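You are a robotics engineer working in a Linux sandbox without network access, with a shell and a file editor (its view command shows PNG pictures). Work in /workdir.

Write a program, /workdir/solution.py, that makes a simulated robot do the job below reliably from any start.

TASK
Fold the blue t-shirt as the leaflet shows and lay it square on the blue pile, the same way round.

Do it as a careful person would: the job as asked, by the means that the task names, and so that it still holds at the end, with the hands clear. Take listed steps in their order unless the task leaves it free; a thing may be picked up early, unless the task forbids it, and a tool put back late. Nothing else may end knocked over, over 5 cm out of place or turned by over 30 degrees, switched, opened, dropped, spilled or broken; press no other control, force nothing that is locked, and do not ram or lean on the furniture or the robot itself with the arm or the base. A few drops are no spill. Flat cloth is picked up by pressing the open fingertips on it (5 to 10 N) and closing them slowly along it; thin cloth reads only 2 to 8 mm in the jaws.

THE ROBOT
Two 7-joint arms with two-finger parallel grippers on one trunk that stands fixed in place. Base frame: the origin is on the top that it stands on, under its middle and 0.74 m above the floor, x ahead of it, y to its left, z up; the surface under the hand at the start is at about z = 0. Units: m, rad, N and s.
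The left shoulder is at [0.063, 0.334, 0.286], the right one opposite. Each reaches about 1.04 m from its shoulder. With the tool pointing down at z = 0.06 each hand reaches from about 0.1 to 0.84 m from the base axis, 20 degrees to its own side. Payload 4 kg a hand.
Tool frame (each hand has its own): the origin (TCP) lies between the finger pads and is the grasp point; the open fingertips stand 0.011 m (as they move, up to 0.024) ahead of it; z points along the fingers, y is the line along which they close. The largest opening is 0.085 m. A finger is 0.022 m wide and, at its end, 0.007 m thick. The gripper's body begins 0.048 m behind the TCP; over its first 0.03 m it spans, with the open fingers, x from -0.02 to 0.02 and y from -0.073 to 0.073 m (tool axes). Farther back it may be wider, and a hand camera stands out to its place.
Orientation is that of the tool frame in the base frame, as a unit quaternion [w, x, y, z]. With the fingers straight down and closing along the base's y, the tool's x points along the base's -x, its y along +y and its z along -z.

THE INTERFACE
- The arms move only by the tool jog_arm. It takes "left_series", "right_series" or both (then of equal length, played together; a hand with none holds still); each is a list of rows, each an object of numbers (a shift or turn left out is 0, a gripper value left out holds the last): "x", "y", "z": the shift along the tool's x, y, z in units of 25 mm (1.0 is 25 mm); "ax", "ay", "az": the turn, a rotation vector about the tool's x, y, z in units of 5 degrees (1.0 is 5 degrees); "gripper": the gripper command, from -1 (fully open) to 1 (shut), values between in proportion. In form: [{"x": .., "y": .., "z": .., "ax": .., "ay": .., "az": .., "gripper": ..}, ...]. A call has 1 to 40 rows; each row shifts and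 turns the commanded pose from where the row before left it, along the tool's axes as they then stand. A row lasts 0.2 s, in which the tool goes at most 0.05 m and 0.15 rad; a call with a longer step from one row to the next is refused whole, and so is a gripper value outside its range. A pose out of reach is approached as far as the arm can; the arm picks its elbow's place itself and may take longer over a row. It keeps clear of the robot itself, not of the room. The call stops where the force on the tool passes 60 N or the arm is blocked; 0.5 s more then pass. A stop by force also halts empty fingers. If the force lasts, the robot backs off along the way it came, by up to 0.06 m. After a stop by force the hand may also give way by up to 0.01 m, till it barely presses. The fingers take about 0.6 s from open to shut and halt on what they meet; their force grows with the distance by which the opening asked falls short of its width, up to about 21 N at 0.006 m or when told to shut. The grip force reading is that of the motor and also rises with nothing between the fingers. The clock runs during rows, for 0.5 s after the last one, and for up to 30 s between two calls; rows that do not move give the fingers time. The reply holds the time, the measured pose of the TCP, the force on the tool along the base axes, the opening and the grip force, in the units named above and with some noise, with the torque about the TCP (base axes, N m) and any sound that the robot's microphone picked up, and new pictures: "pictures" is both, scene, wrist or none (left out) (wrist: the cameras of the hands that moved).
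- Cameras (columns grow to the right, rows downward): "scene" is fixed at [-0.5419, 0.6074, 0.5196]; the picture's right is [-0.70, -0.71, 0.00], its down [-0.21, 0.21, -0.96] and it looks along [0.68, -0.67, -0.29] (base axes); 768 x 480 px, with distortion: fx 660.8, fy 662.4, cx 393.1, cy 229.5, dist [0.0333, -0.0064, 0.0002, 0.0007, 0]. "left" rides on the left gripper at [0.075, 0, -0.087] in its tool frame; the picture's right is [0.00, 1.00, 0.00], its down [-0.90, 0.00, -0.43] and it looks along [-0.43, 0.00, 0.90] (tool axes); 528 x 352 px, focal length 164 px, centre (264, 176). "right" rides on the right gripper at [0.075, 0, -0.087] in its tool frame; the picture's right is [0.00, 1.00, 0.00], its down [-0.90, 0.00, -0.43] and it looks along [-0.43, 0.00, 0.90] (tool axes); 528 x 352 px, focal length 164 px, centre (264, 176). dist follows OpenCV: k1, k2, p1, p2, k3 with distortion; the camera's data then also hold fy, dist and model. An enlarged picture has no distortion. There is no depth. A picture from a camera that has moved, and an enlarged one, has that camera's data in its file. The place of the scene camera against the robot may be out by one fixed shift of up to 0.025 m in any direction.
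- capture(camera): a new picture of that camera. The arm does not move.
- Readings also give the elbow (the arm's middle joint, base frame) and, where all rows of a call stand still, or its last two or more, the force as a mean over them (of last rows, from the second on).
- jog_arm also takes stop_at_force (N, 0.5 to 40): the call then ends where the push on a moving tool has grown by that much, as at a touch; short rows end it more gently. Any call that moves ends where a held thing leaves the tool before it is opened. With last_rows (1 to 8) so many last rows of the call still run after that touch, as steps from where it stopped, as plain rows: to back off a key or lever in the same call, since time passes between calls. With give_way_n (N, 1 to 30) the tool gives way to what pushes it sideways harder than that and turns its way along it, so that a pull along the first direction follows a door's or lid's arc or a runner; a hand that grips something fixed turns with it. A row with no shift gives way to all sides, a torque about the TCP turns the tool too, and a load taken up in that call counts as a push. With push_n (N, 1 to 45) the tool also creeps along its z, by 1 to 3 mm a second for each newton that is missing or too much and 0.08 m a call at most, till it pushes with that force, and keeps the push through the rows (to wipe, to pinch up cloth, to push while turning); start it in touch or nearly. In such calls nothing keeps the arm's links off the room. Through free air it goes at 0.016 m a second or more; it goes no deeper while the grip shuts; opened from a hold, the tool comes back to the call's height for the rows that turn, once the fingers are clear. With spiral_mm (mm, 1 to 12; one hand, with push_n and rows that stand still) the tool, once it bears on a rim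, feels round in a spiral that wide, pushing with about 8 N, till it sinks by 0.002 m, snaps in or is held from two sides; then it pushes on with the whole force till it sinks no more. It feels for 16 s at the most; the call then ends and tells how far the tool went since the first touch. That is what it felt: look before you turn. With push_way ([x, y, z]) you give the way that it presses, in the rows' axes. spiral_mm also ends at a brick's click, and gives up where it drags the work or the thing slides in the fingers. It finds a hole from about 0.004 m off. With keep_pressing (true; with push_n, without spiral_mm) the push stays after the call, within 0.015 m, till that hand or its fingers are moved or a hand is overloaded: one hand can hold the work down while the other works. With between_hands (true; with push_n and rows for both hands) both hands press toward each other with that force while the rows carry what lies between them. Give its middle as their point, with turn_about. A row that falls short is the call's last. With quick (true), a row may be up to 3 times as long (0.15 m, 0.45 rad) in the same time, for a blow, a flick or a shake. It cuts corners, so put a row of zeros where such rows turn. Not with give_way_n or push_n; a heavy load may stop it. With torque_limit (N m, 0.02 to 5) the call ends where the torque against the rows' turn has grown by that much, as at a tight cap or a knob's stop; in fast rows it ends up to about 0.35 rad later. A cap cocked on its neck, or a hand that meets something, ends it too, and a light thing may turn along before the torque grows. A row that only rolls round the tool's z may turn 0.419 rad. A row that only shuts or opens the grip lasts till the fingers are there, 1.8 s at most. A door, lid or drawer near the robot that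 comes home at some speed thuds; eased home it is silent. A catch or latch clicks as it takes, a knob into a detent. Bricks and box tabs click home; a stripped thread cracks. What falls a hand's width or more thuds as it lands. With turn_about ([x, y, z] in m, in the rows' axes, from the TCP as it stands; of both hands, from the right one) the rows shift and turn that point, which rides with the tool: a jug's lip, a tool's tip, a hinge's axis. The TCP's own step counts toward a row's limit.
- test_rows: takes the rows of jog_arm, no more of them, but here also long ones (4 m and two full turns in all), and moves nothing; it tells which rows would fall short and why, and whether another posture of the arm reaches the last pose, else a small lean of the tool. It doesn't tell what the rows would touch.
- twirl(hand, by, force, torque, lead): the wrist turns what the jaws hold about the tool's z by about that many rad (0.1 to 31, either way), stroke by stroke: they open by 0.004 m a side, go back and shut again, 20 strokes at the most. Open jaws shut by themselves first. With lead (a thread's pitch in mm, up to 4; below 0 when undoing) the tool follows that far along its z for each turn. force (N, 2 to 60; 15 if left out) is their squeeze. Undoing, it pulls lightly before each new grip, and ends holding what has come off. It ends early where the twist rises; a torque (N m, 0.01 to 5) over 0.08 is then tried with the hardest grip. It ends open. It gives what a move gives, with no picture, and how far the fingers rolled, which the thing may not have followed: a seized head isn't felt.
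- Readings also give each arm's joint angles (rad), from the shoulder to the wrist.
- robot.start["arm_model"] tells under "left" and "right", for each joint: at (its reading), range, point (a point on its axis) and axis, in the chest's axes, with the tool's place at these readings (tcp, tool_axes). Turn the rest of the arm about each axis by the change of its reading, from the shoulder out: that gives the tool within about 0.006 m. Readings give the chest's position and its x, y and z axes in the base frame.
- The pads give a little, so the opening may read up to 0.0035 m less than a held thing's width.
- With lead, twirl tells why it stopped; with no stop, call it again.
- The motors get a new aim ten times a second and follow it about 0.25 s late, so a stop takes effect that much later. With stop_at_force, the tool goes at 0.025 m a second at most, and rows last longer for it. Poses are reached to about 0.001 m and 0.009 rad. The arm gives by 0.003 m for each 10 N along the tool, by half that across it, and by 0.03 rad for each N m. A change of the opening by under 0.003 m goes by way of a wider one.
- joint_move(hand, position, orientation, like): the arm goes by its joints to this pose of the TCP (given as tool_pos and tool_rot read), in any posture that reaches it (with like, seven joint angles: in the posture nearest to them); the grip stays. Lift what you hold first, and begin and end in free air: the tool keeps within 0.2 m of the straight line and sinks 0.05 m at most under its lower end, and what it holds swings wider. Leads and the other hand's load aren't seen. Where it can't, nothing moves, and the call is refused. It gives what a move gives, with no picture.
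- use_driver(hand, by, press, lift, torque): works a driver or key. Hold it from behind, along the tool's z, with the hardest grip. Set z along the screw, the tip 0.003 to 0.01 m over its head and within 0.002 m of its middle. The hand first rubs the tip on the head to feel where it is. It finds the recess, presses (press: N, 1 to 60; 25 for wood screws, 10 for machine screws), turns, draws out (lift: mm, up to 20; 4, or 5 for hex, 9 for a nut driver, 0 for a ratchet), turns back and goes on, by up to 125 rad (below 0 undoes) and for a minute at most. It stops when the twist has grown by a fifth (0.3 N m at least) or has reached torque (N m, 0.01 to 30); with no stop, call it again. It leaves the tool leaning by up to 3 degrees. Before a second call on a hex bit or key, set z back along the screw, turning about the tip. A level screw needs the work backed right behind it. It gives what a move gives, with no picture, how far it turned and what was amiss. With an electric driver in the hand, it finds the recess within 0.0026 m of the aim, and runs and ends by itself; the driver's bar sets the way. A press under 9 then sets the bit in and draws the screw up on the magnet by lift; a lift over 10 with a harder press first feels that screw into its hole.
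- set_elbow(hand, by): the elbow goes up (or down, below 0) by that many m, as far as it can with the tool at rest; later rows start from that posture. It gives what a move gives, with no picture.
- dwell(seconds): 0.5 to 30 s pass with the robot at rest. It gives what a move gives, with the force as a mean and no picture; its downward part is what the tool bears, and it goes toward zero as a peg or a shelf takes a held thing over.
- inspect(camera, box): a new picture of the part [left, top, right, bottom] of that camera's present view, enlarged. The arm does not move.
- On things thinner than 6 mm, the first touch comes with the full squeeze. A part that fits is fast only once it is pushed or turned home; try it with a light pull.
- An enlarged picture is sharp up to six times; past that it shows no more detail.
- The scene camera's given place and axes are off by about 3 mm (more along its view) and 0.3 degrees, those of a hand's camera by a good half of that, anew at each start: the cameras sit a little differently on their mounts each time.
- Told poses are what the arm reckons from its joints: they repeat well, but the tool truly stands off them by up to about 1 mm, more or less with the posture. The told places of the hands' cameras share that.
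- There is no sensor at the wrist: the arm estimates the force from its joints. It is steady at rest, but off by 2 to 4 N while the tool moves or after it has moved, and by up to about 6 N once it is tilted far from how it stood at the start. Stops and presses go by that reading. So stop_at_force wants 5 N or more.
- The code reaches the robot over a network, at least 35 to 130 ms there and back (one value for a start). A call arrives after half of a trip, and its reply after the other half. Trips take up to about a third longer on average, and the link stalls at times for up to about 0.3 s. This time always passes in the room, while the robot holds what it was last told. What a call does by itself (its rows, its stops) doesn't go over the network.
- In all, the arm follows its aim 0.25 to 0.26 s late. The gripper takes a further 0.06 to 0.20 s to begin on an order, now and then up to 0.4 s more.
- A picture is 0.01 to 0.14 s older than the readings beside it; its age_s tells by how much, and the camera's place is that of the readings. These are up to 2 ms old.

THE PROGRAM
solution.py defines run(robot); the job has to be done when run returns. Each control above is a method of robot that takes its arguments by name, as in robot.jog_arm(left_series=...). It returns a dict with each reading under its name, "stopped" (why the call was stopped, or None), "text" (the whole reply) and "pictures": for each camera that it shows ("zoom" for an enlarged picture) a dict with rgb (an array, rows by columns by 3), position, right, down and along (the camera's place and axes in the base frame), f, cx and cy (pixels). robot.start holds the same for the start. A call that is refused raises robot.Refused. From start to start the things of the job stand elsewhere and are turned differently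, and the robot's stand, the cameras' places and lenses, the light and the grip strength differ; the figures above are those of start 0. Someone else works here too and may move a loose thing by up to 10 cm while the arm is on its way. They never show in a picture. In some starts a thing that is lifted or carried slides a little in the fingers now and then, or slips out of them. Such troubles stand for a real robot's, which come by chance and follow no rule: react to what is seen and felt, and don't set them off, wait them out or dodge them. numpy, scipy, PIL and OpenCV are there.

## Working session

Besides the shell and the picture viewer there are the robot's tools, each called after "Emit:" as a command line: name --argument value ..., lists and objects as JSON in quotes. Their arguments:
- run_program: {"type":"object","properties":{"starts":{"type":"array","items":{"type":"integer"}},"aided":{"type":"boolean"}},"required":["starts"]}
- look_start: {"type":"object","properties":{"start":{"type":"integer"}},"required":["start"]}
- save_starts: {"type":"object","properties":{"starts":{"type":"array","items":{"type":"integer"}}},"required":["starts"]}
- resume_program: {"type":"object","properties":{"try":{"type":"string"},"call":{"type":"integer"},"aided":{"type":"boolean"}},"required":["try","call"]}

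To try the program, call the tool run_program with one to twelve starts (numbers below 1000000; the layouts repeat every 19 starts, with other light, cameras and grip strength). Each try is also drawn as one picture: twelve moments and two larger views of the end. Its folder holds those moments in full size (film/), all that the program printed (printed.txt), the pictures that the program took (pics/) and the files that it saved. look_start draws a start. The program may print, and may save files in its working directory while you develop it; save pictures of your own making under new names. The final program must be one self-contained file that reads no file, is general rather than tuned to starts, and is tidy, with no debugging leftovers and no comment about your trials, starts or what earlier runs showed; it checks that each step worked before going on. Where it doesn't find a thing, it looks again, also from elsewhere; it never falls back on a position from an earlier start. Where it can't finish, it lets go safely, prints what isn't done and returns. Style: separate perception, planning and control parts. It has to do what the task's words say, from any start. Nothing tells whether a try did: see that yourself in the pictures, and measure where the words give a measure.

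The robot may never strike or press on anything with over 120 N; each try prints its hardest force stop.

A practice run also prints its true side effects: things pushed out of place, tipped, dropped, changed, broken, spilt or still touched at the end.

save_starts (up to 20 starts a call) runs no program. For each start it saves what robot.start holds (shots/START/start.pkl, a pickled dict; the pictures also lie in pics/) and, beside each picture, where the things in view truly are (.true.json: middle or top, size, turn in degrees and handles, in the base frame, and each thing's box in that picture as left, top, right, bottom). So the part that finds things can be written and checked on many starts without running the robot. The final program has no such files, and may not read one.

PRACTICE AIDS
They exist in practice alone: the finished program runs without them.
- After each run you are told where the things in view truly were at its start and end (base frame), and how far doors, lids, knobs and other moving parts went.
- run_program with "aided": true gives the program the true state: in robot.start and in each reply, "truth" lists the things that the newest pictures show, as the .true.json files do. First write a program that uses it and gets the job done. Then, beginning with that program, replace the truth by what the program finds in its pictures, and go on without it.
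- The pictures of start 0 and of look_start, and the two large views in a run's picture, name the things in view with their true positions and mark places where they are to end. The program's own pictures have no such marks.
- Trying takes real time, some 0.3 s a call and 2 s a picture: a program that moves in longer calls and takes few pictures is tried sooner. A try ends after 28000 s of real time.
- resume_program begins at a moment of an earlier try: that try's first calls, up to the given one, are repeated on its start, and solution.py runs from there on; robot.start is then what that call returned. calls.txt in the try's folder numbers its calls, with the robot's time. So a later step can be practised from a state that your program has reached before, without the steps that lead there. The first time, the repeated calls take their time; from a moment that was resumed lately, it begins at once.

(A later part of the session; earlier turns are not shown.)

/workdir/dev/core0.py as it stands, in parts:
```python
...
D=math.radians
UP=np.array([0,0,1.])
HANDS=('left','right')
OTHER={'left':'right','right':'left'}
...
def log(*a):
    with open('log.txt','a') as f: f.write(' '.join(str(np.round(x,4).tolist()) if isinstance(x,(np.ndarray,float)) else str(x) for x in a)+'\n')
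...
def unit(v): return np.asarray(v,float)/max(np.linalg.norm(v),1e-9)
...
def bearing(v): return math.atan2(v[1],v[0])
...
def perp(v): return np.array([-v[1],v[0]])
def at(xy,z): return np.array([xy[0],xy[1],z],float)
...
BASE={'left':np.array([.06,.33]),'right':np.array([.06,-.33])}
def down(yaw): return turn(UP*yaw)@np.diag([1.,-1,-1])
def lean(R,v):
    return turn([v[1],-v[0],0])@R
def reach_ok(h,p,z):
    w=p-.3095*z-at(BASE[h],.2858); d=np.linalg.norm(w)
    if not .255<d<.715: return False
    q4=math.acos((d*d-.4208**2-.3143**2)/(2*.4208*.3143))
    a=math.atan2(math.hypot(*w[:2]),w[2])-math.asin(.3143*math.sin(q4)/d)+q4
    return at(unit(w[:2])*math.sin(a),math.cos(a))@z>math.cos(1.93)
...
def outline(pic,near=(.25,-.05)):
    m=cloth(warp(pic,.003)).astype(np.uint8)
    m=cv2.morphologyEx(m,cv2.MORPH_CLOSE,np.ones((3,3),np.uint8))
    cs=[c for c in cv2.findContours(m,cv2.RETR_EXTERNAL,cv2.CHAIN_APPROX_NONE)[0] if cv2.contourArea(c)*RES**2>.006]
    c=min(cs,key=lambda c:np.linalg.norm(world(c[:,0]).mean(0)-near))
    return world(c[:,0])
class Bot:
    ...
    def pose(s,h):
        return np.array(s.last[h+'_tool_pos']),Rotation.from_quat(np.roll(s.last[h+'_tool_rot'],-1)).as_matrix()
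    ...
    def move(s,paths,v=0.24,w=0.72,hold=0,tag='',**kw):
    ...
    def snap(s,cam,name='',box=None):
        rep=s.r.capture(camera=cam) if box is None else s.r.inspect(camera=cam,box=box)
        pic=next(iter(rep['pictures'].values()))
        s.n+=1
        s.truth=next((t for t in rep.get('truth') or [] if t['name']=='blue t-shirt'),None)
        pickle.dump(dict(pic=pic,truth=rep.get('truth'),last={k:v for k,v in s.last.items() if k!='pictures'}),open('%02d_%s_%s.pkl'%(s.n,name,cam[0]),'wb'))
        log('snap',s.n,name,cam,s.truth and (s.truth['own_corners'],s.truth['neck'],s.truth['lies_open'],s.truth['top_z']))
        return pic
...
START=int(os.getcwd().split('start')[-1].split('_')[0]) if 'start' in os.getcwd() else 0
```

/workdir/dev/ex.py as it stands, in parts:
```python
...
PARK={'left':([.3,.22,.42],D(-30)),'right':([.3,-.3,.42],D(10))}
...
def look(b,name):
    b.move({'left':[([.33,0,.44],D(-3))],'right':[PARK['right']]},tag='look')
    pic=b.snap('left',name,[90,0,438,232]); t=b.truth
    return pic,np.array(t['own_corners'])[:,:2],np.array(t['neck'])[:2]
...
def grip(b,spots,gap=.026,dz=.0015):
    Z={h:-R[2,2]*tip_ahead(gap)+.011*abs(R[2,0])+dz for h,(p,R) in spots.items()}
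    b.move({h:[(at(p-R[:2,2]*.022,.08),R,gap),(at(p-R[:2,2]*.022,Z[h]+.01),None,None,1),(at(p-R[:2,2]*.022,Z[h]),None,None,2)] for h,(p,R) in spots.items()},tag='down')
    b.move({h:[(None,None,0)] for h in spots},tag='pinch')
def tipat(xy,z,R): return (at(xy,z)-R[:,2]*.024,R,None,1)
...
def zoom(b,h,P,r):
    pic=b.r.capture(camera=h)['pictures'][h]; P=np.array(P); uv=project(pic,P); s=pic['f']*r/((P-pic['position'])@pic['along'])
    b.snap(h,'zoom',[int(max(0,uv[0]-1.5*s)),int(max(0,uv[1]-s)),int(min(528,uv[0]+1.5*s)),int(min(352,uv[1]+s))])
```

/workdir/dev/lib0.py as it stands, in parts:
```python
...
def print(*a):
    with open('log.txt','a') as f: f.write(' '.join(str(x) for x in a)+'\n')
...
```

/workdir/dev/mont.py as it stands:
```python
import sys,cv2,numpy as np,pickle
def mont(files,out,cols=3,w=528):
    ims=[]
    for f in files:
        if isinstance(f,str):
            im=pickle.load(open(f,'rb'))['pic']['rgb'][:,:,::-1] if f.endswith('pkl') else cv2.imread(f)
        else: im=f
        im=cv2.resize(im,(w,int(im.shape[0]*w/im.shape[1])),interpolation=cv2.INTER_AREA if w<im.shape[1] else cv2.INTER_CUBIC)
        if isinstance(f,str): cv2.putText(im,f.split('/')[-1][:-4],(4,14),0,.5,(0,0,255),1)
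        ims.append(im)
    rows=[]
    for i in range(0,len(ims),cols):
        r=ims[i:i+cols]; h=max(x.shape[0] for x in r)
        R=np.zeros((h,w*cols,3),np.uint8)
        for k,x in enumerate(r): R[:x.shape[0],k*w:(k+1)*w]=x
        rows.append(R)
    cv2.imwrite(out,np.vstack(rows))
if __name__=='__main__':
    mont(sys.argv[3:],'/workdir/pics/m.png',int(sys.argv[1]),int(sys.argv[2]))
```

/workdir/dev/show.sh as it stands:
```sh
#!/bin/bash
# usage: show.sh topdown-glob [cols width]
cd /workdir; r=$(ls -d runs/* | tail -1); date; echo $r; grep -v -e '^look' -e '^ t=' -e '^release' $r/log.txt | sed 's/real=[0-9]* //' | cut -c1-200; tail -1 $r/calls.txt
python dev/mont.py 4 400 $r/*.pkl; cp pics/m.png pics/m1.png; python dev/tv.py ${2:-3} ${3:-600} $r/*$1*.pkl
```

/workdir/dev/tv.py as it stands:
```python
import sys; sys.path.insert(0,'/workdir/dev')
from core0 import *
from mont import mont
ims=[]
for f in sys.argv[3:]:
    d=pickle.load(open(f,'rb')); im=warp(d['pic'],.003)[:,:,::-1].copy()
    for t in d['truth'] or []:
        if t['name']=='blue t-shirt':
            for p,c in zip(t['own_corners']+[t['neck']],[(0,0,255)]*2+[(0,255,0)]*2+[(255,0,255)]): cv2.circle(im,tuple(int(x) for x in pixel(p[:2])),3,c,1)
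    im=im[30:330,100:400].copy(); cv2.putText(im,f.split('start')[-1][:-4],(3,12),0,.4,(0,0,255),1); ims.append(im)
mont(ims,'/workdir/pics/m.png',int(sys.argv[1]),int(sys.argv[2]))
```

```bash
/workdir/dev/show.sh top 1 700; cd /workdir; cp pics/m.png pics/m2.png; python dev/mont.py 3 660 runs/017_start30/*zoom*.pkl pics/m2.png
```

```text
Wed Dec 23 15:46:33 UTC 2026
runs/017_start30
snap 1 zoom left ([[0.485, 0.131, 0.002], [0.494, -0.156, 0.008], [0.219, -0.206, 0.004], [0.224, 0.188, 0.017]], [0.103, -0.004, 0.002], 0.86, 0.039)
pin t=95.6 l p[0.214, 0.1183, 0.0282] e[-1.0, 3.3, 0.7] F[1.7, -0.1, 0.9] g0.0 r p[0.2155, -0.0005, 0.0276] e[0.5, -0.5, 1.6] F[-1.4, -1.9, 4.6] g0.0
wipe t=98.3 l p[0.2445, 0.2427, 0.0287] e[-0.5, 2.7, 1.2] F[1.6, -2.1, -1.4] g0.0 r p[0.2159, -0.0001, 0.0277] e[0.9, -0.1, 1.7] F[-2.1, -1.4, 6.0] g0.0
snap 2 zoom left ([[0.487, 0.135, 0.002], [0.49, -0.156, 0.007], [0.216, -0.207, 0.003], [0.214, 0.21, 0.001]], [0.105, 0.007, 0.002], 0.88, 0.031)
snap 3 top left ([[0.487, 0.135, 0.002], [0.49, -0.156, 0.007], [0.216, -0.207, 0.003], [0.214, 0.21, 0.001]], [0.105, 0.007, 0.002], 0.88, 0.031)
56 103.6 s inspect
```

View /workdir/pics/m.png

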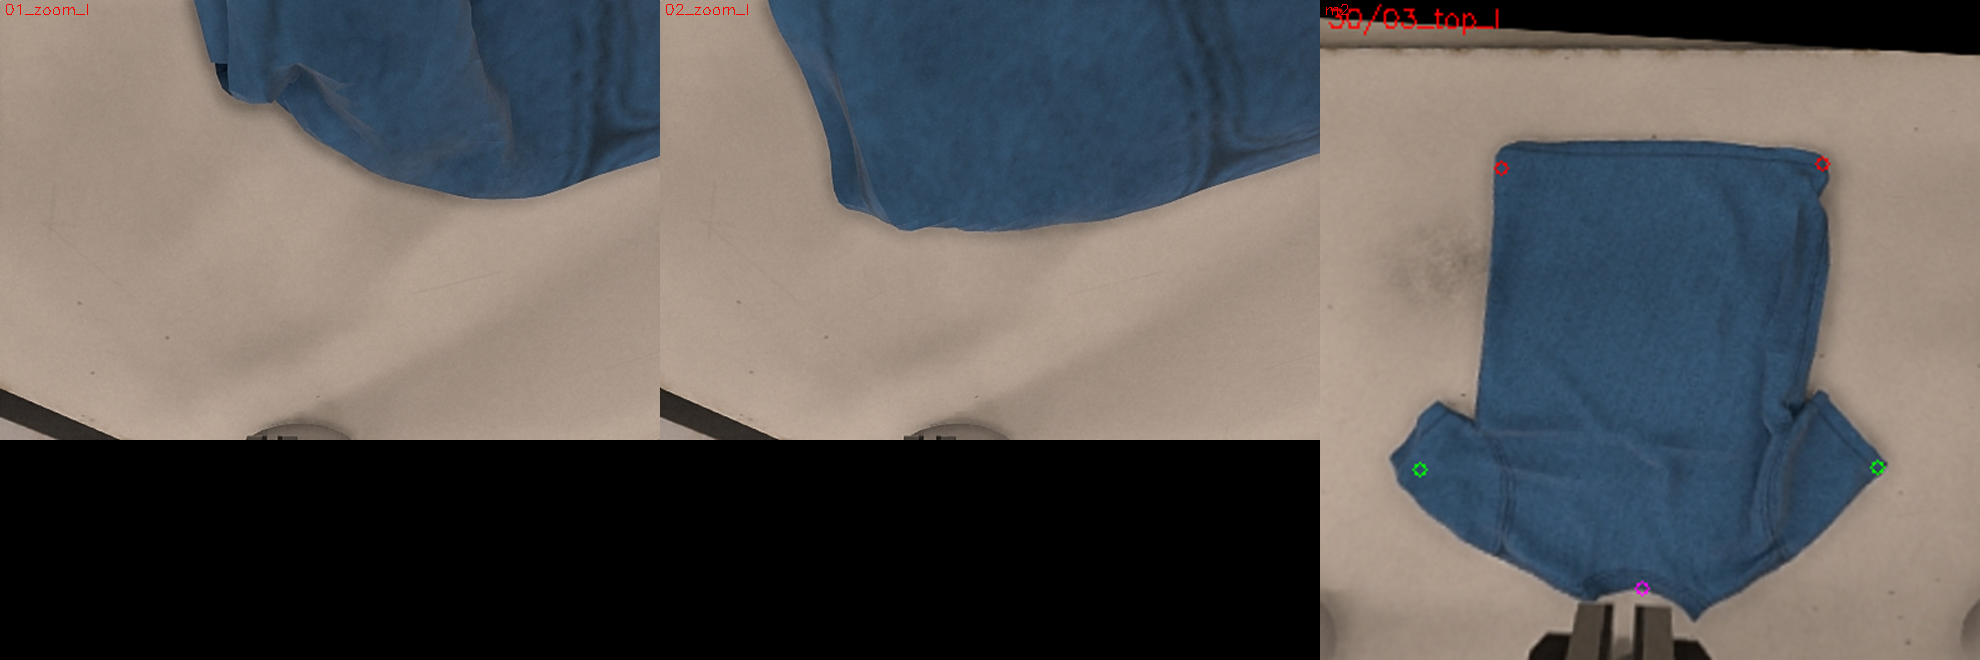

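```bash
cd /workdir; cat > dev/e9.py <<'E'
def fold1(b,h,e,out,r,R,tilt=0,bite=.022,along=0,zend=.012):
    p=e-out*(bite-.013)
    b.move({h:[(at(p,.14),R,.026)],OTHER[h]:[PARK[OTHER[h]]]})
    grip(b,{h:(p,R)},.026,.001)
    r-=bite; f=p-out*r
    path=[tipat(f+out*r*math.cos(t*math.pi)*.97+along*t,.003+(zend-.003)*t+.9*r*math.sin(t*math.pi),lean(R,out*tilt*t)) for t in np.linspace(0,1,7)[1:]]
    b.move({h:path},v=.15,tag='fold')
    q,Rt=b.cmd[h]
    b.move({h:[(None,None,.016),(q-at(out,0)*.045,None,None,3),(q-at(out,0)*.05+UP*.06,None)]},tag='release')
def run(robot):
    b=Bot(robot); R=down(0)
    path={h:[] for h in HANDS}
    for x in(.33,.44):
        for h,sg in(('left',1),('right',-1)): path[h]+=[([x,sg*.07-.01,.06],R,0),([x,sg*.07-.01,.027],R,None,2),([x,sg*.13-.01,.027],R,None,3),([x,sg*.19-.01,.027],R,None,3),([x,sg*.19-.01,.06],R)]
    b.move({'left':[([.33,.1,.15],R,0)],'right':[([.33,-.1,.15],R,0)]})
    b.move(path,tag='wipe')
    pic,oc,neck=look(b,'top'); c=outline(pic)
    o=oc[:2].mean(0); a=unit(neck-o); n=perp(a); s=(c-o)@a; w=(c-o)@n
    for sg,h in((1,'right'),(-1,'left')):
        e=c[np.argmax(w*sg)]; R=down(bearing(-a))
        fold1(b,h,e,n*sg,(e-o)@n*sg-.093,lean(R,a*D(22)))
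        b.snap('scene','sl')
        k=np.where(abs(s-.02)<.004)[0]; e=c[k[np.argmax(w[k]*sg)]]
        fold1(b,h,e,n*sg,(e-o)@n*sg-.09,R,D(25) if sg<0 else 0,along=-a*.005)
        look(b,'top')
E
cat dev/core0.py dev/ex.py dev/e9.py > solution.py
```

```text
(no output)
```

Emit:
resume_program --try "017_start30" --call 56 --aided true

```text
start 30: the program ran to its end; ended at 159 s after 30 calls; force stops 2, the hardest at 67 N; side effects: none; picture: runs/018_start30/film.png
truly, at the start (base frame, m): blue t-shirt middle [0.193, -0.165, 0.026], its own corners (two of the hem, then the upper outer ends) [[0.21, -0.173, 0.001], [0.183, -0.112, 0.001], [0.165, -0.074, 0.005], [0.251, -0.245, 0.001]], the middle of its top edge [0.206, -0.05, 0.001], 24% lying open; leaflet middle [0.387, -0.605, 0.133], turned -89.0 degrees
truly, at the end (base frame, m): blue t-shirt middle [0.3, -0.11, 0.009], its own corners (two of the hem, then the upper outer ends) [[0.536, -0.059, 0.018], [0.476, -0.174, 0.022], [0.245, -0.113, 0.022], [0.202, -0.138, 0.033]], the middle of its top edge [0.117, -0.06, 0.002], 53% lying open
```

```bash
/workdir/dev/show.sh top 3 660
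```

```text
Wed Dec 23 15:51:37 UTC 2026
runs/018_start30
wipe t=111.5 l p[0.4421, 0.1791, 0.0605] e[2.1, -0.9, 0.5] F[1.7, -0.1, -0.7] g0.0 r p[0.4371, -0.2011, 0.0592] e[-2.9, -1.1, -0.8] F[-1.0, -1.8, -1.2] g0.0
snap 1 top left ([[0.557, -0.024, 0.002], [0.454, -0.299, 0.002], [0.205, -0.244, 0.003], [0.284, 0.161, 0.01]], [0.129, -0.022, 0.002], 0.88, 0.036)
down t=117.8 l p[0.3003, 0.2195, 0.4194] e[0.3, -0.5, -0.6] F[2.4, -1.6, -1.0] g0.0 r p[0.2166, -0.2442, 0.0279] e[-2.3, -1.8, 0.7] F[-1.7, -1.7, 4.0] g26.0
pinch t=119.2 l p[0.3003, 0.2195, 0.4193] e[0.3, -0.5, -0.7] F[2.8, -1.6, -0.8] g0.0 r p[0.2164, -0.2444, 0.0281] e[-2.5, -2.0, 0.9] F[0.1, 0.3, 4.2] g2.9
fold t=122.1 l p[0.3003, 0.2195, 0.4194] e[0.3, -0.5, -0.6] F[2.6, -1.7, -1.3] g0.0 r p[0.2639, -0.1169, 0.0335] e[-3.2, -2.6, -0.8] F[-1.3, -2.9, 1.9] g2.9
snap 2 sl scene ([[0.557, -0.024, 0.002], [0.434, -0.303, 0.003], [0.261, -0.071, 0.023], [0.284, 0.161, 0.01]], [0.131, -0.023, 0.002], 0.77, 0.036)
down t=128.0 l p[0.3003, 0.2196, 0.4196] e[0.3, -0.4, -0.4] F[1.9, -1.6, -0.2] g0.0 r p[0.4358, -0.2933, 0.026] e[-1.3, -1.7, 1.1] F[-0.6, -1.9, 7.0] g26.0
pinch t=129.2 l p[0.3003, 0.2196, 0.4195] e[0.3, -0.4, -0.5] F[2.1, -1.6, 0.2] g0.0 r p[0.4362, -0.2922, 0.0264] e[-0.9, -0.6, 1.5] F[-1.6, 0.1, 5.7] g2.3
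fold t=130.9 l p[0.3003, 0.2196, 0.4195] e[0.3, -0.4, -0.5] F[2.0, -1.4, -0.1] g0.0 r p[0.4685, -0.2157, 0.0355] e[-2.6, -1.3, -0.5] F[-0.7, -1.9, 1.6] g2.3
snap 3 top left ([[0.558, -0.025, 0.002], [0.478, -0.175, 0.022], [0.26, -0.074, 0.022], [0.284, 0.161, 0.01]], [0.131, -0.023, 0.002], 0.71, 0.036)
down t=141.1 l p[0.307, 0.1515, 0.0274] e[2.4, -1.2, 0.2] F[3.6, 0.8, 3.8] g26.5 r p[0.2996, -0.3, 0.4205] e[-0.4, 0.0, 0.5] F[0.2, -1.1, -0.1] g16.4
pinch t=142.7 l p[0.3067, 0.1511, 0.0276] e[2.1, -1.6, 0.4] F[4.3, -1.2, 4.7] g3.1 r p[0.2996, -0.3, 0.4205] e[-0.4, 0.0, 0.5] F[0.0, -1.2, -0.5] g16.4
fold t=145.6 l p[0.2257, -0.0683, 0.0344] e[1.7, -1.2, 0.1] F[1.1, 0.2, 6.0] g3.1 r p[0.2996, -0.3, 0.4206] e[-0.4, 0.0, 0.6] F[-0.6, -1.2, -0.5] g16.4
snap 4 sl scene ([[0.536, -0.059, 0.019], [0.476, -0.174, 0.022], [0.245, -0.113, 0.022], [0.202, -0.138, 0.034]], [0.117, -0.06, 0.002], 0.53, 0.036)
down t=152.4 l p[0.5144, -0.0374, 0.1292] e[-18.5, -9.0, 104.3] F[0.6, -1.8, 2.1] g26.5 r p[0.2998, -0.3, 0.4205] e[-0.2, 0.0, 0.5] F[-1.9, 0.3, 0.9] g16.4
   | stops so far: 1, the hardest at 67 N
   | stopped in row 3 (left hand): the force on the tool passed its limit at 67 N (the readings are from after the stop); the commanded pose is now the measured one
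pinch t=153.3 l p[0.5128, -0.0359, 0.1271] e[-1.6, 1.5, -2.1] F[2.0, -0.9, 0.9] g0.0 r p[0.2998, -0.2998, 0.4206] e[-0.2, 0.2, 0.6] F[-1.5, -0.2, 1.2] g16.4
   | stops so far: 1, the hardest at 67 N
fold t=154.7 l p[0.5138, -0.0409, 0.0666] e[1.2, 56.6, 32.8] F[1.5, 0.9, -1.0] g1.3 r p[0.2999, -0.2999, 0.4206] e[-0.1, 0.1, 0.6] F[-1.9, -0.3, 0.6] g16.4
   | stops so far: 2, the hardest at 67 N
   | stopped in row 4 (left hand): the force on the tool passed its limit at 60 N (the readings are from after the stop); the commanded pose is now the measured one
   | stops so far: 2, the hardest at 67 N
   | stops so far: 2, the hardest at 67 N
snap 5 top left ([[0.536, -0.059, 0.018], [0.476, -0.174, 0.022], [0.245, -0.113, 0.022], [0.202, -0.138, 0.033]], [0.117, -0.06, 0.002], 0.53, 0.036)
86 158.8 s inspect
```

View /workdir/pics/m.png

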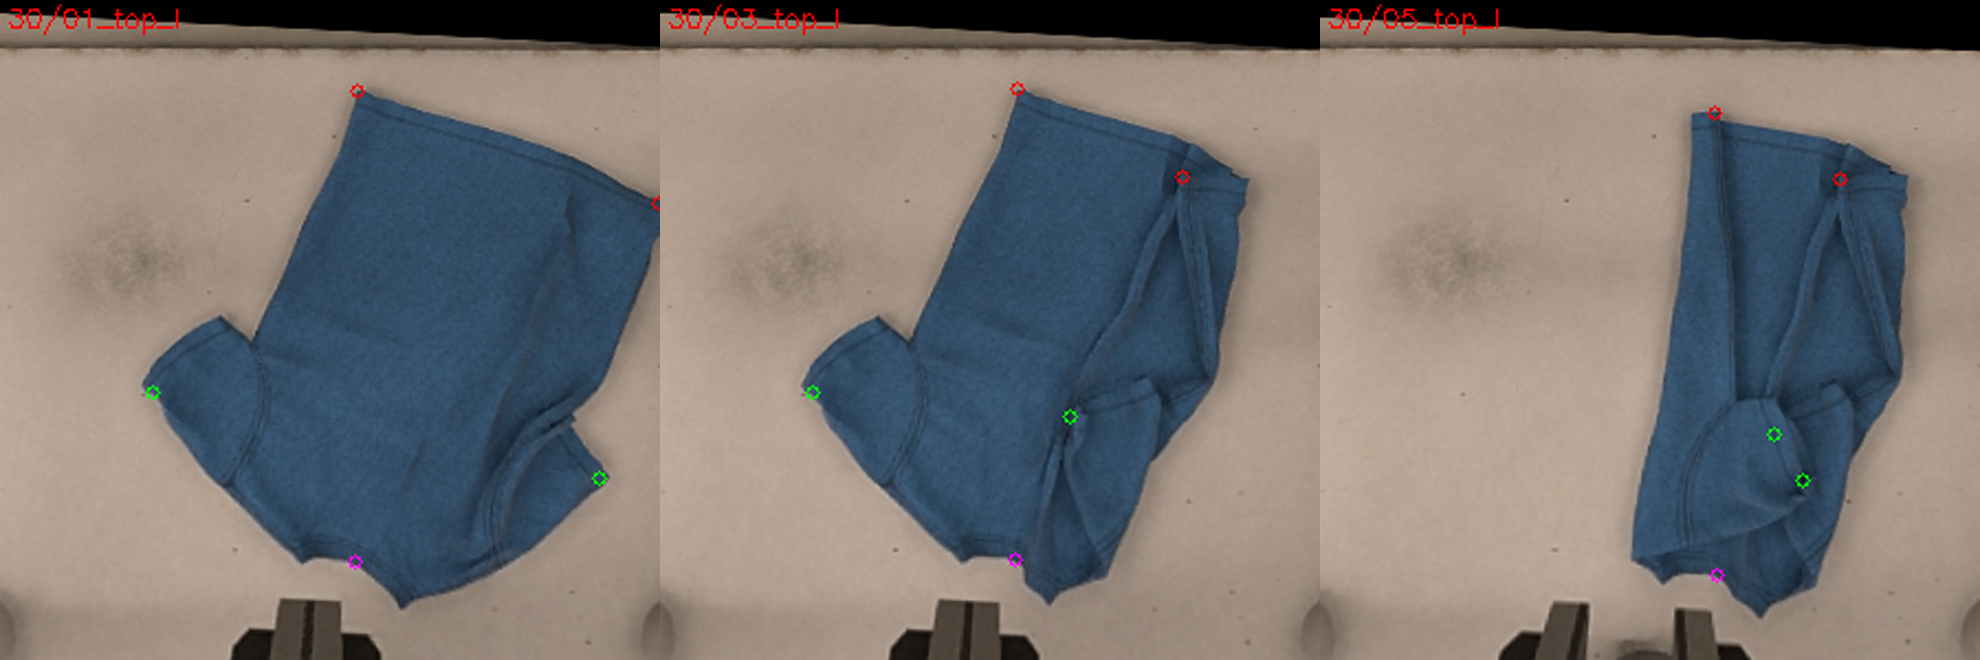

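```bash
cd /workdir
cat > dev/e9.py <<'E'
def run(robot):
    b=Bot(robot)
    Q=lambda h:np.array(b.last[h+'_joint angles'])
    for h,p,like in(('left',[.4,.25,.42],[.2,.2,0,1,0,1.8,0]),('right',[.35,-.1,.35],[-.6,.3,0,1,0,1.8,0])):
        r=robot.joint_move(hand=h,position=p,orientation=[0,1,0,0],like=like); b.last=r; b.cmd[h]=b.pose(h); log(r['text'])
    if START==0:
        for yaw in(55,-36):
            b.move({'right':[([.35,-.05,.3],down(D(yaw)),.026 if yaw<0 else .085)]})
            zoom(b,'scene',[.35,-.05,.45],.22)
        b.move({'right':[(None,None,0)]}); zoom(b,'scene',[.35,-.05,.45],.22)
        b.move({'right':[([.35,-.25,.4],down(0))]})
        b.move({'left':[([.3,.1,.35],down(D(-60))),([.12,.13,.25],lean(down(D(-120)),[-D(40),-D(0)]))]}); b.snap('left','mast')
        b.move({'left':[([.2,.05,.12],lean(down(D(-150)),[-D(35),-D(0)]))]}); b.snap('left','mast')
        log(robot.test_rows(left_series=[{'z':4.},{'z':4.},{'z':4.}]))
        log(robot.test_rows(right_series=[{'y':-6.},{'y':-6.},{'y':-6.}]))
        return
    rng=np.random.default_rng(START); data=[]
    for i in range(40):
        path={}
        for h,sg in(('left',1),('right',-1)):
            while True:
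                p=np.array([rng.uniform(.18,.42),sg*rng.uniform(.13,.25),rng.uniform(.14,.5)])
                R=lean(down(bearing(p[:2]-BASE[h])+rng.uniform(-1.4,1.4)),rng.uniform(-.35,.35,2)); w=p-.31*R[:,2]
                if reach_ok(h,p,R[:,2]) and w[0]<.46 and w[1]*sg>.12 and np.linalg.norm(w[:2]-BASE[h])>.2: break
            path[h]=[(p,R)]
        q0={h:Q(h) for h in HANDS}; c0=dict(b.cmd); t0=b.last['clock']
        r=b.move(path)
        data.append((q0,c0,path,{h:Q(h) for h in HANDS},r['clock']-t0,r['stopped']))
        if i%10==9:
            r=robot.dwell(seconds=3); log('dwell',Q('left'),r['left_joint angles'])
            b.move({'left':[(None,None,None,10)]}); log('still',Q('left'),b.last['left_elbow'])
    r=robot.set_elbow(hand='left',by=.2); log(r['text'])
    pickle.dump(data,open('ik.dat','wb'))
E
cat dev/core0.py dev/ex.py dev/e9.py > solution.py; python -c "
import pickle;d=pickle.load(open('shots/0/start.pkl','rb'));print(d['arm_model']['left']);print(d.keys())"
```

```text
{'at': [0.68365, 0.5236, -0.03107, 0.97023, 0.01466, 1.64759, 2.43212], 'range': [[-3.05433, 3.05433], [-2.19911, 2.19911], [-3.05433, 3.05433], [0.03491, 2.53073], [-3.05433, 3.05433], [-2.04204, 2.04204], [-3.05433, 3.05433]], 'point': [[0.06, 0.33, -0.1283], [0.0634, 0.3342, 0.0], [0.149, 0.2727, 0.1822], [0.2263, 0.2014, 0.3645], [0.3799, 0.0612, 0.3807], [0.4599, -0.0077, 0.3889], [0.4597, -0.008, 0.2214]], 'axis': [[0.0, 0.0, -1.0], [0.6316, 0.7753, 0.0], [0.3876, -0.3158, 0.8661], [0.6522, 0.7579, -0.0156], [0.7565, -0.6495, 0.0771], [0.6515, 0.7587, -0.001], [-0.0003, -0.001, -1.0]], 'slides': [False, False, False, False, False, False, False], 'tcp': [0.4597, -0.0082, 0.0794], 'tool_axes': [[-1.0, 0.0, 0.0003], [0.0, 1.0, -0.001], [-0.0003, -0.001, -1.0]]}
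dict_keys(['stopped', 'text', 'clock', 'left_tool_pos', 'left_tool_rot', 'left_wrist_force', 'left_ft_torque', 'left_finger_gap', 'left_gripper_force', 'left_joint angles', 'left_elbow', 'right_tool_pos', 'right_tool_rot', 'right_wrist_force', 'right_ft_torque', 'right_finger_gap', 'right_gripper_force', 'right_joint angles', 'right_elbow', 'chest position', 'chest axes', 'pictures', 'arm_model'])
```

Emit:
run_program --starts '[0,11,30]' --aided true

```text
start 0: the program ran to its end; ended at 28 s after 18 calls; force stops 0; side effects: none; picture: runs/019_start0/film.png
truly, at the start (base frame, m): blue t-shirt middle [0.209, -0.053, 0.026], its own corners (two of the hem, then the upper outer ends) [[0.226, -0.061, 0.001], [0.197, -0.001, 0.001], [0.179, 0.037, 0.005], [0.268, -0.132, 0.001]], the middle of its top edge [0.219, 0.062, 0.001], 24% lying open; leaflet middle [0.479, -0.477, 0.133], turned -89.0 degrees; folded blue t-shirt middle [0.135, -0.567, 0.052], turned -64.0 degrees; folded blue t-shirt middle [0.145, -0.568, 0.031], turned -63.0 degrees; folded blue t-shirt middle [0.138, -0.566, 0.01], turned -66.0 degrees
truly, at the end (base frame, m): blue t-shirt middle [0.209, -0.053, 0.026], its own corners (two of the hem, then the upper outer ends) [[0.226, -0.061, 0.001], [0.197, -0.001, 0.001], [0.179, 0.037, 0.005], [0.268, -0.132, 0.001]], the middle of its top edge [0.219, 0.062, 0.001], 24% lying open; leaflet middle [0.479, -0.477, 0.133], turned -89.0 degrees

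start 11: the program ran to its end; ended at 157 s after 51 calls; force stops 0; side effects: none; picture: runs/019_start11/film.png
truly, at the start (base frame, m): blue t-shirt middle [0.193, -0.165, 0.026], its own corners (two of the hem, then the upper outer ends) [[0.21, -0.173, 0.001], [0.183, -0.112, 0.001], [0.165, -0.074, 0.005], [0.251, -0.245, 0.001]], the middle of its top edge [0.206, -0.05, 0.001], 24% lying open; leaflet middle [0.387, -0.605, 0.133], turned -89.0 degrees; folded blue t-shirt middle [0.086, -0.551, 0.052], turned -109.0 degrees; folded blue t-shirt middle [0.094, -0.558, 0.031], turned -108.0 degrees; folded blue t-shirt middle [0.089, -0.549, 0.01], turned -110.0 degrees
truly, at the end (base frame, m): blue t-shirt middle [0.193, -0.165, 0.026], its own corners (two of the hem, then the upper outer ends) [[0.21, -0.173, 0.001], [0.183, -0.112, 0.001], [0.165, -0.074, 0.005], [0.251, -0.245, 0.001]], the middle of its top edge [0.206, -0.05, 0.001], 24% lying open; leaflet middle [0.387, -0.605, 0.133], turned -89.0 degrees; folded blue t-shirt middle [0.086, -0.551, 0.052], turned -109.0 degrees; folded blue t-shirt middle [0.094, -0.558, 0.031], turned -108.0 degrees; folded blue t-shirt middle [0.089, -0.549, 0.01], turned -110.0 degrees

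start 30: the program ran to its end; ended at 153 s after 51 calls; force stops 0; side effects: none; picture: runs/019_start30/film.png
truly, at the start (base frame, m): blue t-shirt middle [0.193, -0.165, 0.026], its own corners (two of the hem, then the upper outer ends) [[0.21, -0.173, 0.001], [0.183, -0.112, 0.001], [0.165, -0.074, 0.005], [0.251, -0.245, 0.001]], the middle of its top edge [0.206, -0.05, 0.001], 24% lying open; leaflet middle [0.387, -0.605, 0.133], turned -89.0 degrees
truly, at the end (base frame, m): blue t-shirt middle [0.193, -0.165, 0.026], its own corners (two of the hem, then the upper outer ends) [[0.21, -0.173, 0.001], [0.183, -0.112, 0.001], [0.165, -0.074, 0.005], [0.251, -0.245, 0.001]], the middle of its top edge [0.206, -0.05, 0.001], 24% lying open; leaflet middle [0.387, -0.605, 0.133], turned -89.0 degrees
```

```bash
cd /workdir; cut -c1-900 runs/019_start0/log.txt; grep -v '^ t=' runs/019_start11/log.txt | cut -c1-250; python dev/mont.py 3 660 runs/019_start0/*.pkl
```

```text
clock: 8.5
left_tool_pos: [0.4001, 0.2497, 0.4203]
left_tool_rot: [0.002, 1.0, 0.001, 0.0]
left_wrist_force: [-0.9, 0.3, 0.6]
left_ft_torque: [0.12, -0.04, -0.1]
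left_finger_gap: 0.0851
left_gripper_force: 0.1
left_joint angles: [0.017, 0.094, -0.237, 1.4, 0.019, 1.649, -0.253]
left_elbow: [0.0979, 0.335, 0.7049]
right_tool_pos: [0.4427, -0.6083, 0.2635]
right_tool_rot: [0.0, 0.0, 1.0, 0.001]
right_wrist_force: [-0.4, 0.3, 0.2]
right_ft_torque: [-0.03, -0.08, -0.15]
right_finger_gap: 0.0851
right_gripper_force: 0.1
right_joint angles: [-0.398, 0.433, 0.358, 1.464, -0.155, 1.271, -2.37]
right_elbow: [0.223, -0.4039, 0.6669]
chest position: [-0.0002, -0.0002, 0.2858]
chest axes: [[1.0, 0.0, 0.0], [0.0, 1.0, 0.0], [0.0, 0.0, 1.0]]
clock: 13.8
left_tool_pos: [0.4001, 0.2496, 0.4202]
left_tool_rot: [0.002, 1.0, 0.001, -0.001]
left_wrist_force: [-1.9, -0.4, 0.4]
left_ft_torque: [0.14, -0.17, -0.13]
left_finger_gap: 0.0851
left_gripper_force: 0.0
left_joint angles: [0.017, 0.094, -0.237, 1.4, 0.019, 1.649, -0.253]
left_elbow: [0.0979, 0.335, 0.7049]
right_tool_pos: [0.3501, -0.1, 0.3496]
right_tool_rot: [0.0, 1.0, 0.0, -0.001]
right_wrist_force: [1.6, 1.4, 0.6]
right_ft_torque: [-0.06, 0.34, 0.03]
right_finger_gap: 0.0851
right_gripper_force: 0.0
right_joint angles: [0.204, 0.18, -0.562, 1.553, 0.096, 1.438, -0.771]
right_elbow: [0.131, -0.3221, 0.6999]
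chest position: [-0.0002, -0.0002, 0.2858]
chest axes: [[1.0, 0.0, 0.0], [0.0, 1.0, 0.0], [0.0, 0.0, 1.0]]
 t=15.8 real=16 l p[0.4001, 0.2497, 0.4202] e[0.0, 0.0, -0.1] F[-0.9, -0.1, 0.2] g85.1 r p[0.35, -0.0502, 0.3] e[0.0, -0.2, 0.0] F[0.4, 2.5, 0.7] g85.1
snap 1 zoom scene ([[0.226, -0.061, 0.001], [0.197, -0.001, 0.001], [0.179, 0.037, 0.005], [0.268, -0.132, 0.001]], [0.219, 0.062, 0.001], 0.24, 0.073)
 t=18.8 real=21 l p[0.4001, 0.2496, 0.4202] e[0.0, -0.1, -0.1] F[-1.4, 0.1, 1.1] g85.1 r p[0.3496, -0.0502, 0.3003] e[-0.4, -0.2, 0.3] F[1.5, 1.4, 0.8] g25.9
snap 2 zoom scene ([[0.226, -0.061, 0.001], [0.197, -0.001, 0.001], [0.179, 0.037, 0.005], [0.268, -0.132, 0.001]], [0.219, 0.062, 0.001], 0.24, 0.073)
 t=20.1 real=24 l p[0.4001, 0.2496, 0.4202] e[0.0, -0.1, -0.1] F[-1.2, 0.0, 1.0] g85.1 r p[0.3498, -0.0502, 0.3005] e[-0.2, -0.2, 0.5] F[1.1, 1.2, 1.6] g0.0
snap 3 zoom scene ([[0.226, -0.061, 0.001], [0.197, -0.001, 0.001], [0.179, 0.037, 0.005], [0.268, -0.132, 0.001]], [0.219, 0.062, 0.001], 0.24, 0.073)
 t=22.1 real=28 l p[0.4001, 0.2498, 0.42] e[0.0, 0.1, -0.3] F[-0.1, -0.2, 0.7] g85.1 r p[0.3491, -0.2506, 0.4006] e[-0.9, -0.6, 0.6] F[1.0, 2.8, -1.1] g0.0
 t=26.1 real=32 l p[0.1191, 0.1313, 0.2493] e[-0.9, 1.3, -0.7] F[1.1, -1.0, -0.7] g85.1 r p[0.3498, -0.2497, 0.4006] e[-0.2, 0.3, 0.6] F[1.0, 2.9, -1.3] g0.0
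snap 4 mast left ([[0.226, -0.061, 0.001], [0.197, -0.001, 0.001], [0.179, 0.037, 0.005], [0.268, -0.132, 0.001]], [0.219, 0.062, 0.001], 0.24, 0.073)
 t=27.7 real=38 l p[0.1993, 0.052, 0.1181] e[-0.7, 2.0, -1.9] F[-0.6, -1.2, -0.4] g85.1 r p[0.3499, -0.2499, 0.4006] e[-0.1, 0.1, 0.6] F[0.8, 2.5, -1.4] g0.0
snap 5 mast left ([[0.226, -0.061, 0.001], [0.197, -0.001, 0.001], [0.179, 0.037, 0.005], [0.268, -0.132, 0.001]], [0.219, 0.062, 0.001], 0.24, 0.073)
{'stopped': None, 'text': "left hand would fall short: row 3 (row 3: the arm would meet the robot's body; short by 0.072 m and 0.0 rad; another posture of the arm reaches the last pose)", 'left hand would fall short': "row 3 (row 3: the arm would meet the robot's body; short by 0.072 m and 0.0 rad; another posture of the arm reaches the last pose)", 'truth': [{'name': 'blue t-shirt', 'centre': [0.209, -0.053, 0.026], 'corners': [[0.139, -0.125, 0.031], [0.299, -0.153, 0.007], [0.253, 0.053, 0.008], [0.101, -0.007, 0.005]], 'top_z': 0.073, 'own_corners': [[0.226, -0.061, 0.001], [0.197, -0.001, 0.001], [0.179, 0.037, 0.005], [0.268, -0.132, 0.001]], 'lies_open': 0.24, 'neck': [0.219, 0.062, 0.001]}, {'name': 'leaflet', 'centre': [0.479, -0.477, 0.133], 'size': [0.42, 0.193, 0.265], 'yaw': -89.0, 'tilt': 0, 'foot_top_z': [0.0, 0.265]}], 'pictures': {}}
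{'stopped': None, 'text': 'right hand would fall short: row 2, 3 (row 2: the arm would meet the other arm; short by 0.062 m and 0.0 rad; no clear posture reaches the last pose from here)', 'right hand would fall short': 'row 2, 3 (row 2: the arm would meet the other arm; short by 0.062 m and 0.0 rad; no clear posture reaches the last pose from here)', 'truth': [{'name': 'blue t-shirt', 'centre': [0.209, -0.053, 0.026], 'corners': [[0.139, -0.125, 0.031], [0.299, -0.153, 0.007], [0.253, 0.053, 0.008], [0.101, -0.007, 0.005]], 'top_z': 0.073, 'own_corners': [[0.226, -0.061, 0.001], [0.197, -0.001, 0.001], [0.179, 0.037, 0.005], [0.268, -0.132, 0.001]], 'lies_open': 0.24, 'neck': [0.219, 0.062, 0.001]}, {'name': 'leaflet', 'centre': [0.479, -0.477, 0.133], 'size': [0.42, 0.193, 0.265], 'yaw': -89.0, 'tilt': 0, 'foot_top_z': [0.0, 0.265]}], 'pictures': {}}
clock: 8.3
left_tool_pos: [0.4, 0.2497, 0.4197]
left_tool_rot: [0.002, 1.0, -0.001, 0.001]
left_wrist_force: [2.1, -0.6, 0.7]
left_ft_torque: [0.21, 0.28, -0.04]
left_finger_gap: 0.0853
left_gripper_force: 0.0
left_joint angles: [-0.056, 0.098, -0.321, 1.401, 0.028, 1.646, -0.258]
left_elbow: [0.0979, 0.3379, 0.705]
right_tool_pos: [0.3781, -0.5711, 0.3355]
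right_tool_rot: [0.0, 0.0, 1.0, 0.0]
right_wrist_force: [-0.8, 0.1, 0.2]
right_ft_torque: [-0.06, -0.03, 0.18]
right_finger_gap: 0.0853
right_gripper_force: 0.1
right_joint angles: [-0.354, 0.213, 0.377, 1.536, -0.079, 1.407, -2.405]
right_elbow: [0.1439, -0.3668, 0.6969]
chest position: [-0.0001, 0.0, 0.2859]
chest axes: [[1.0, 0.0, 0.0], [0.0, 1.0, 0.0], [0.0, 0.0, 1.0]]
head pan, tilt: [-0.297, 1.075]
clock: 13.8
left_tool_pos: [0.4001, 0.2497, 0.4197]
left_tool_rot: [0.002, 1.0, -0.001, 0.001]
left_wrist_force: [1.8, 0.2, 0.5]
left_ft_torque: [0.09, 0.14, -0.03]
left_finger_gap: 0.0853
left_gripper_force: 0.0
left_joint angles: [-0.056, 0.098, -0.321, 1.401, 0.028, 1.646, -0.258]
left_elbow: [0.0979, 0.3379, 0.705]
right_tool_pos: [0.3496, -0.0994, 0.3494]
right_tool_rot: [0.002, 1.0, 0.002, -0.001]
right_wrist_force: [-0.1, -0.3, -1.0]
right_ft_torque: [0.06, 0.02, 0.03]
right_finger_gap: 0.0853
right_gripper_force: 0.0
right_joint angles: [0.215, 0.18, -0.555, 1.552, 0.098, 1.44, -0.771]
right_elbow: [0.132, -0.3208, 0.7]
chest position: [-0.0001, 0.0, 0.2859]
chest axes: [[1.0, 0.0, 0.0], [0.0, 1.0, 0.0], [0.0, 0.0, 1.0]]
head pan, tilt: [-0.297, 1.075]
dwell [-0.145, 0.028, -0.387, 1.257, -0.04, 1.723, -0.236] [-0.145, 0.028, -0.387, 1.258, -0.042, 1.721, -0.236]
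still [-0.145, 0.028, -0.387, 1.258, -0.042, 1.721, -0.236] [0.068, 0.337, 0.7069]
dwell [0.019, 0.358, -0.618, 1.354, 0.113, 1.841, 0.586] [0.021, 0.358, -0.618, 1.354, 0.113, 1.84, 0.585]
still [0.019, 0.358, -0.618, 1.354, 0.113, 1.84, 0.585] [0.2039, 0.3341, 0.6811]
dwell [-1.459, -0.035, -2.389, 2.288, 0.36, 0.84, 0.883] [-1.461, -0.037, -2.389, 2.286, 0.356, 0.841, 0.887]
still [-1.461, -0.037, -2.389, 2.286, 0.356, 0.841, 0.887] [0.0419, 0.312, 0.7061]
dwell [-0.253, 0.264, -1.225, 1.265, 0.202, 1.859, -1.103] [-0.253, 0.265, -1.229, 1.265, 0.204, 1.861, -1.1]
still [-0.253, 0.265, -1.229, 1.265, 0.204, 1.861, -1.1] [0.159, 0.366, 0.693]
clock: 156.6
left_tool_pos: [0.3148, 0.1298, 0.4517]
left_tool_rot: [-0.021, 0.995, 0.089, -0.043]
left_wrist_force: [1.0, 0.2, 0.6]
left_ft_torque: [0.13, 0.15, 0.23]
left_finger_gap: 0.0853
left_gripper_force: 0.1
left_joint angles: [-0.164, 0.209, -1.042, 1.269, 0.14, 1.848, -1.021]
left_elbow: [0.1402, 0.352, 0.6991]
left hand out of reach, approached as far as the arm can: row 1
right_tool_pos: [0.3078, -0.2485, 0.1567]
right_tool_rot: [-0.096, 0.987, -0.124, -0.041]
right_wrist_force: [-1.3, -0.3, -0.7]
right_ft_torque: [-0.08, -0.06, -0.07]
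right_finger_gap: 0.0853
right_gripper_force: 0.0
right_joint angles: [0.183, 0.154, 0.129, 2.297, -0.326, 0.766, -0.061]
right_elbow: [0.1251, -0.323, 0.7022]
chest position: [-0.0001, 0.0, 0.2859]
chest axes: [[1.0, 0.0, 0.0], [0.0, 1.0, 0.0], [0.0, 0.0, 1.0]]
head pan, tilt: [-0.297, 1.075]
```

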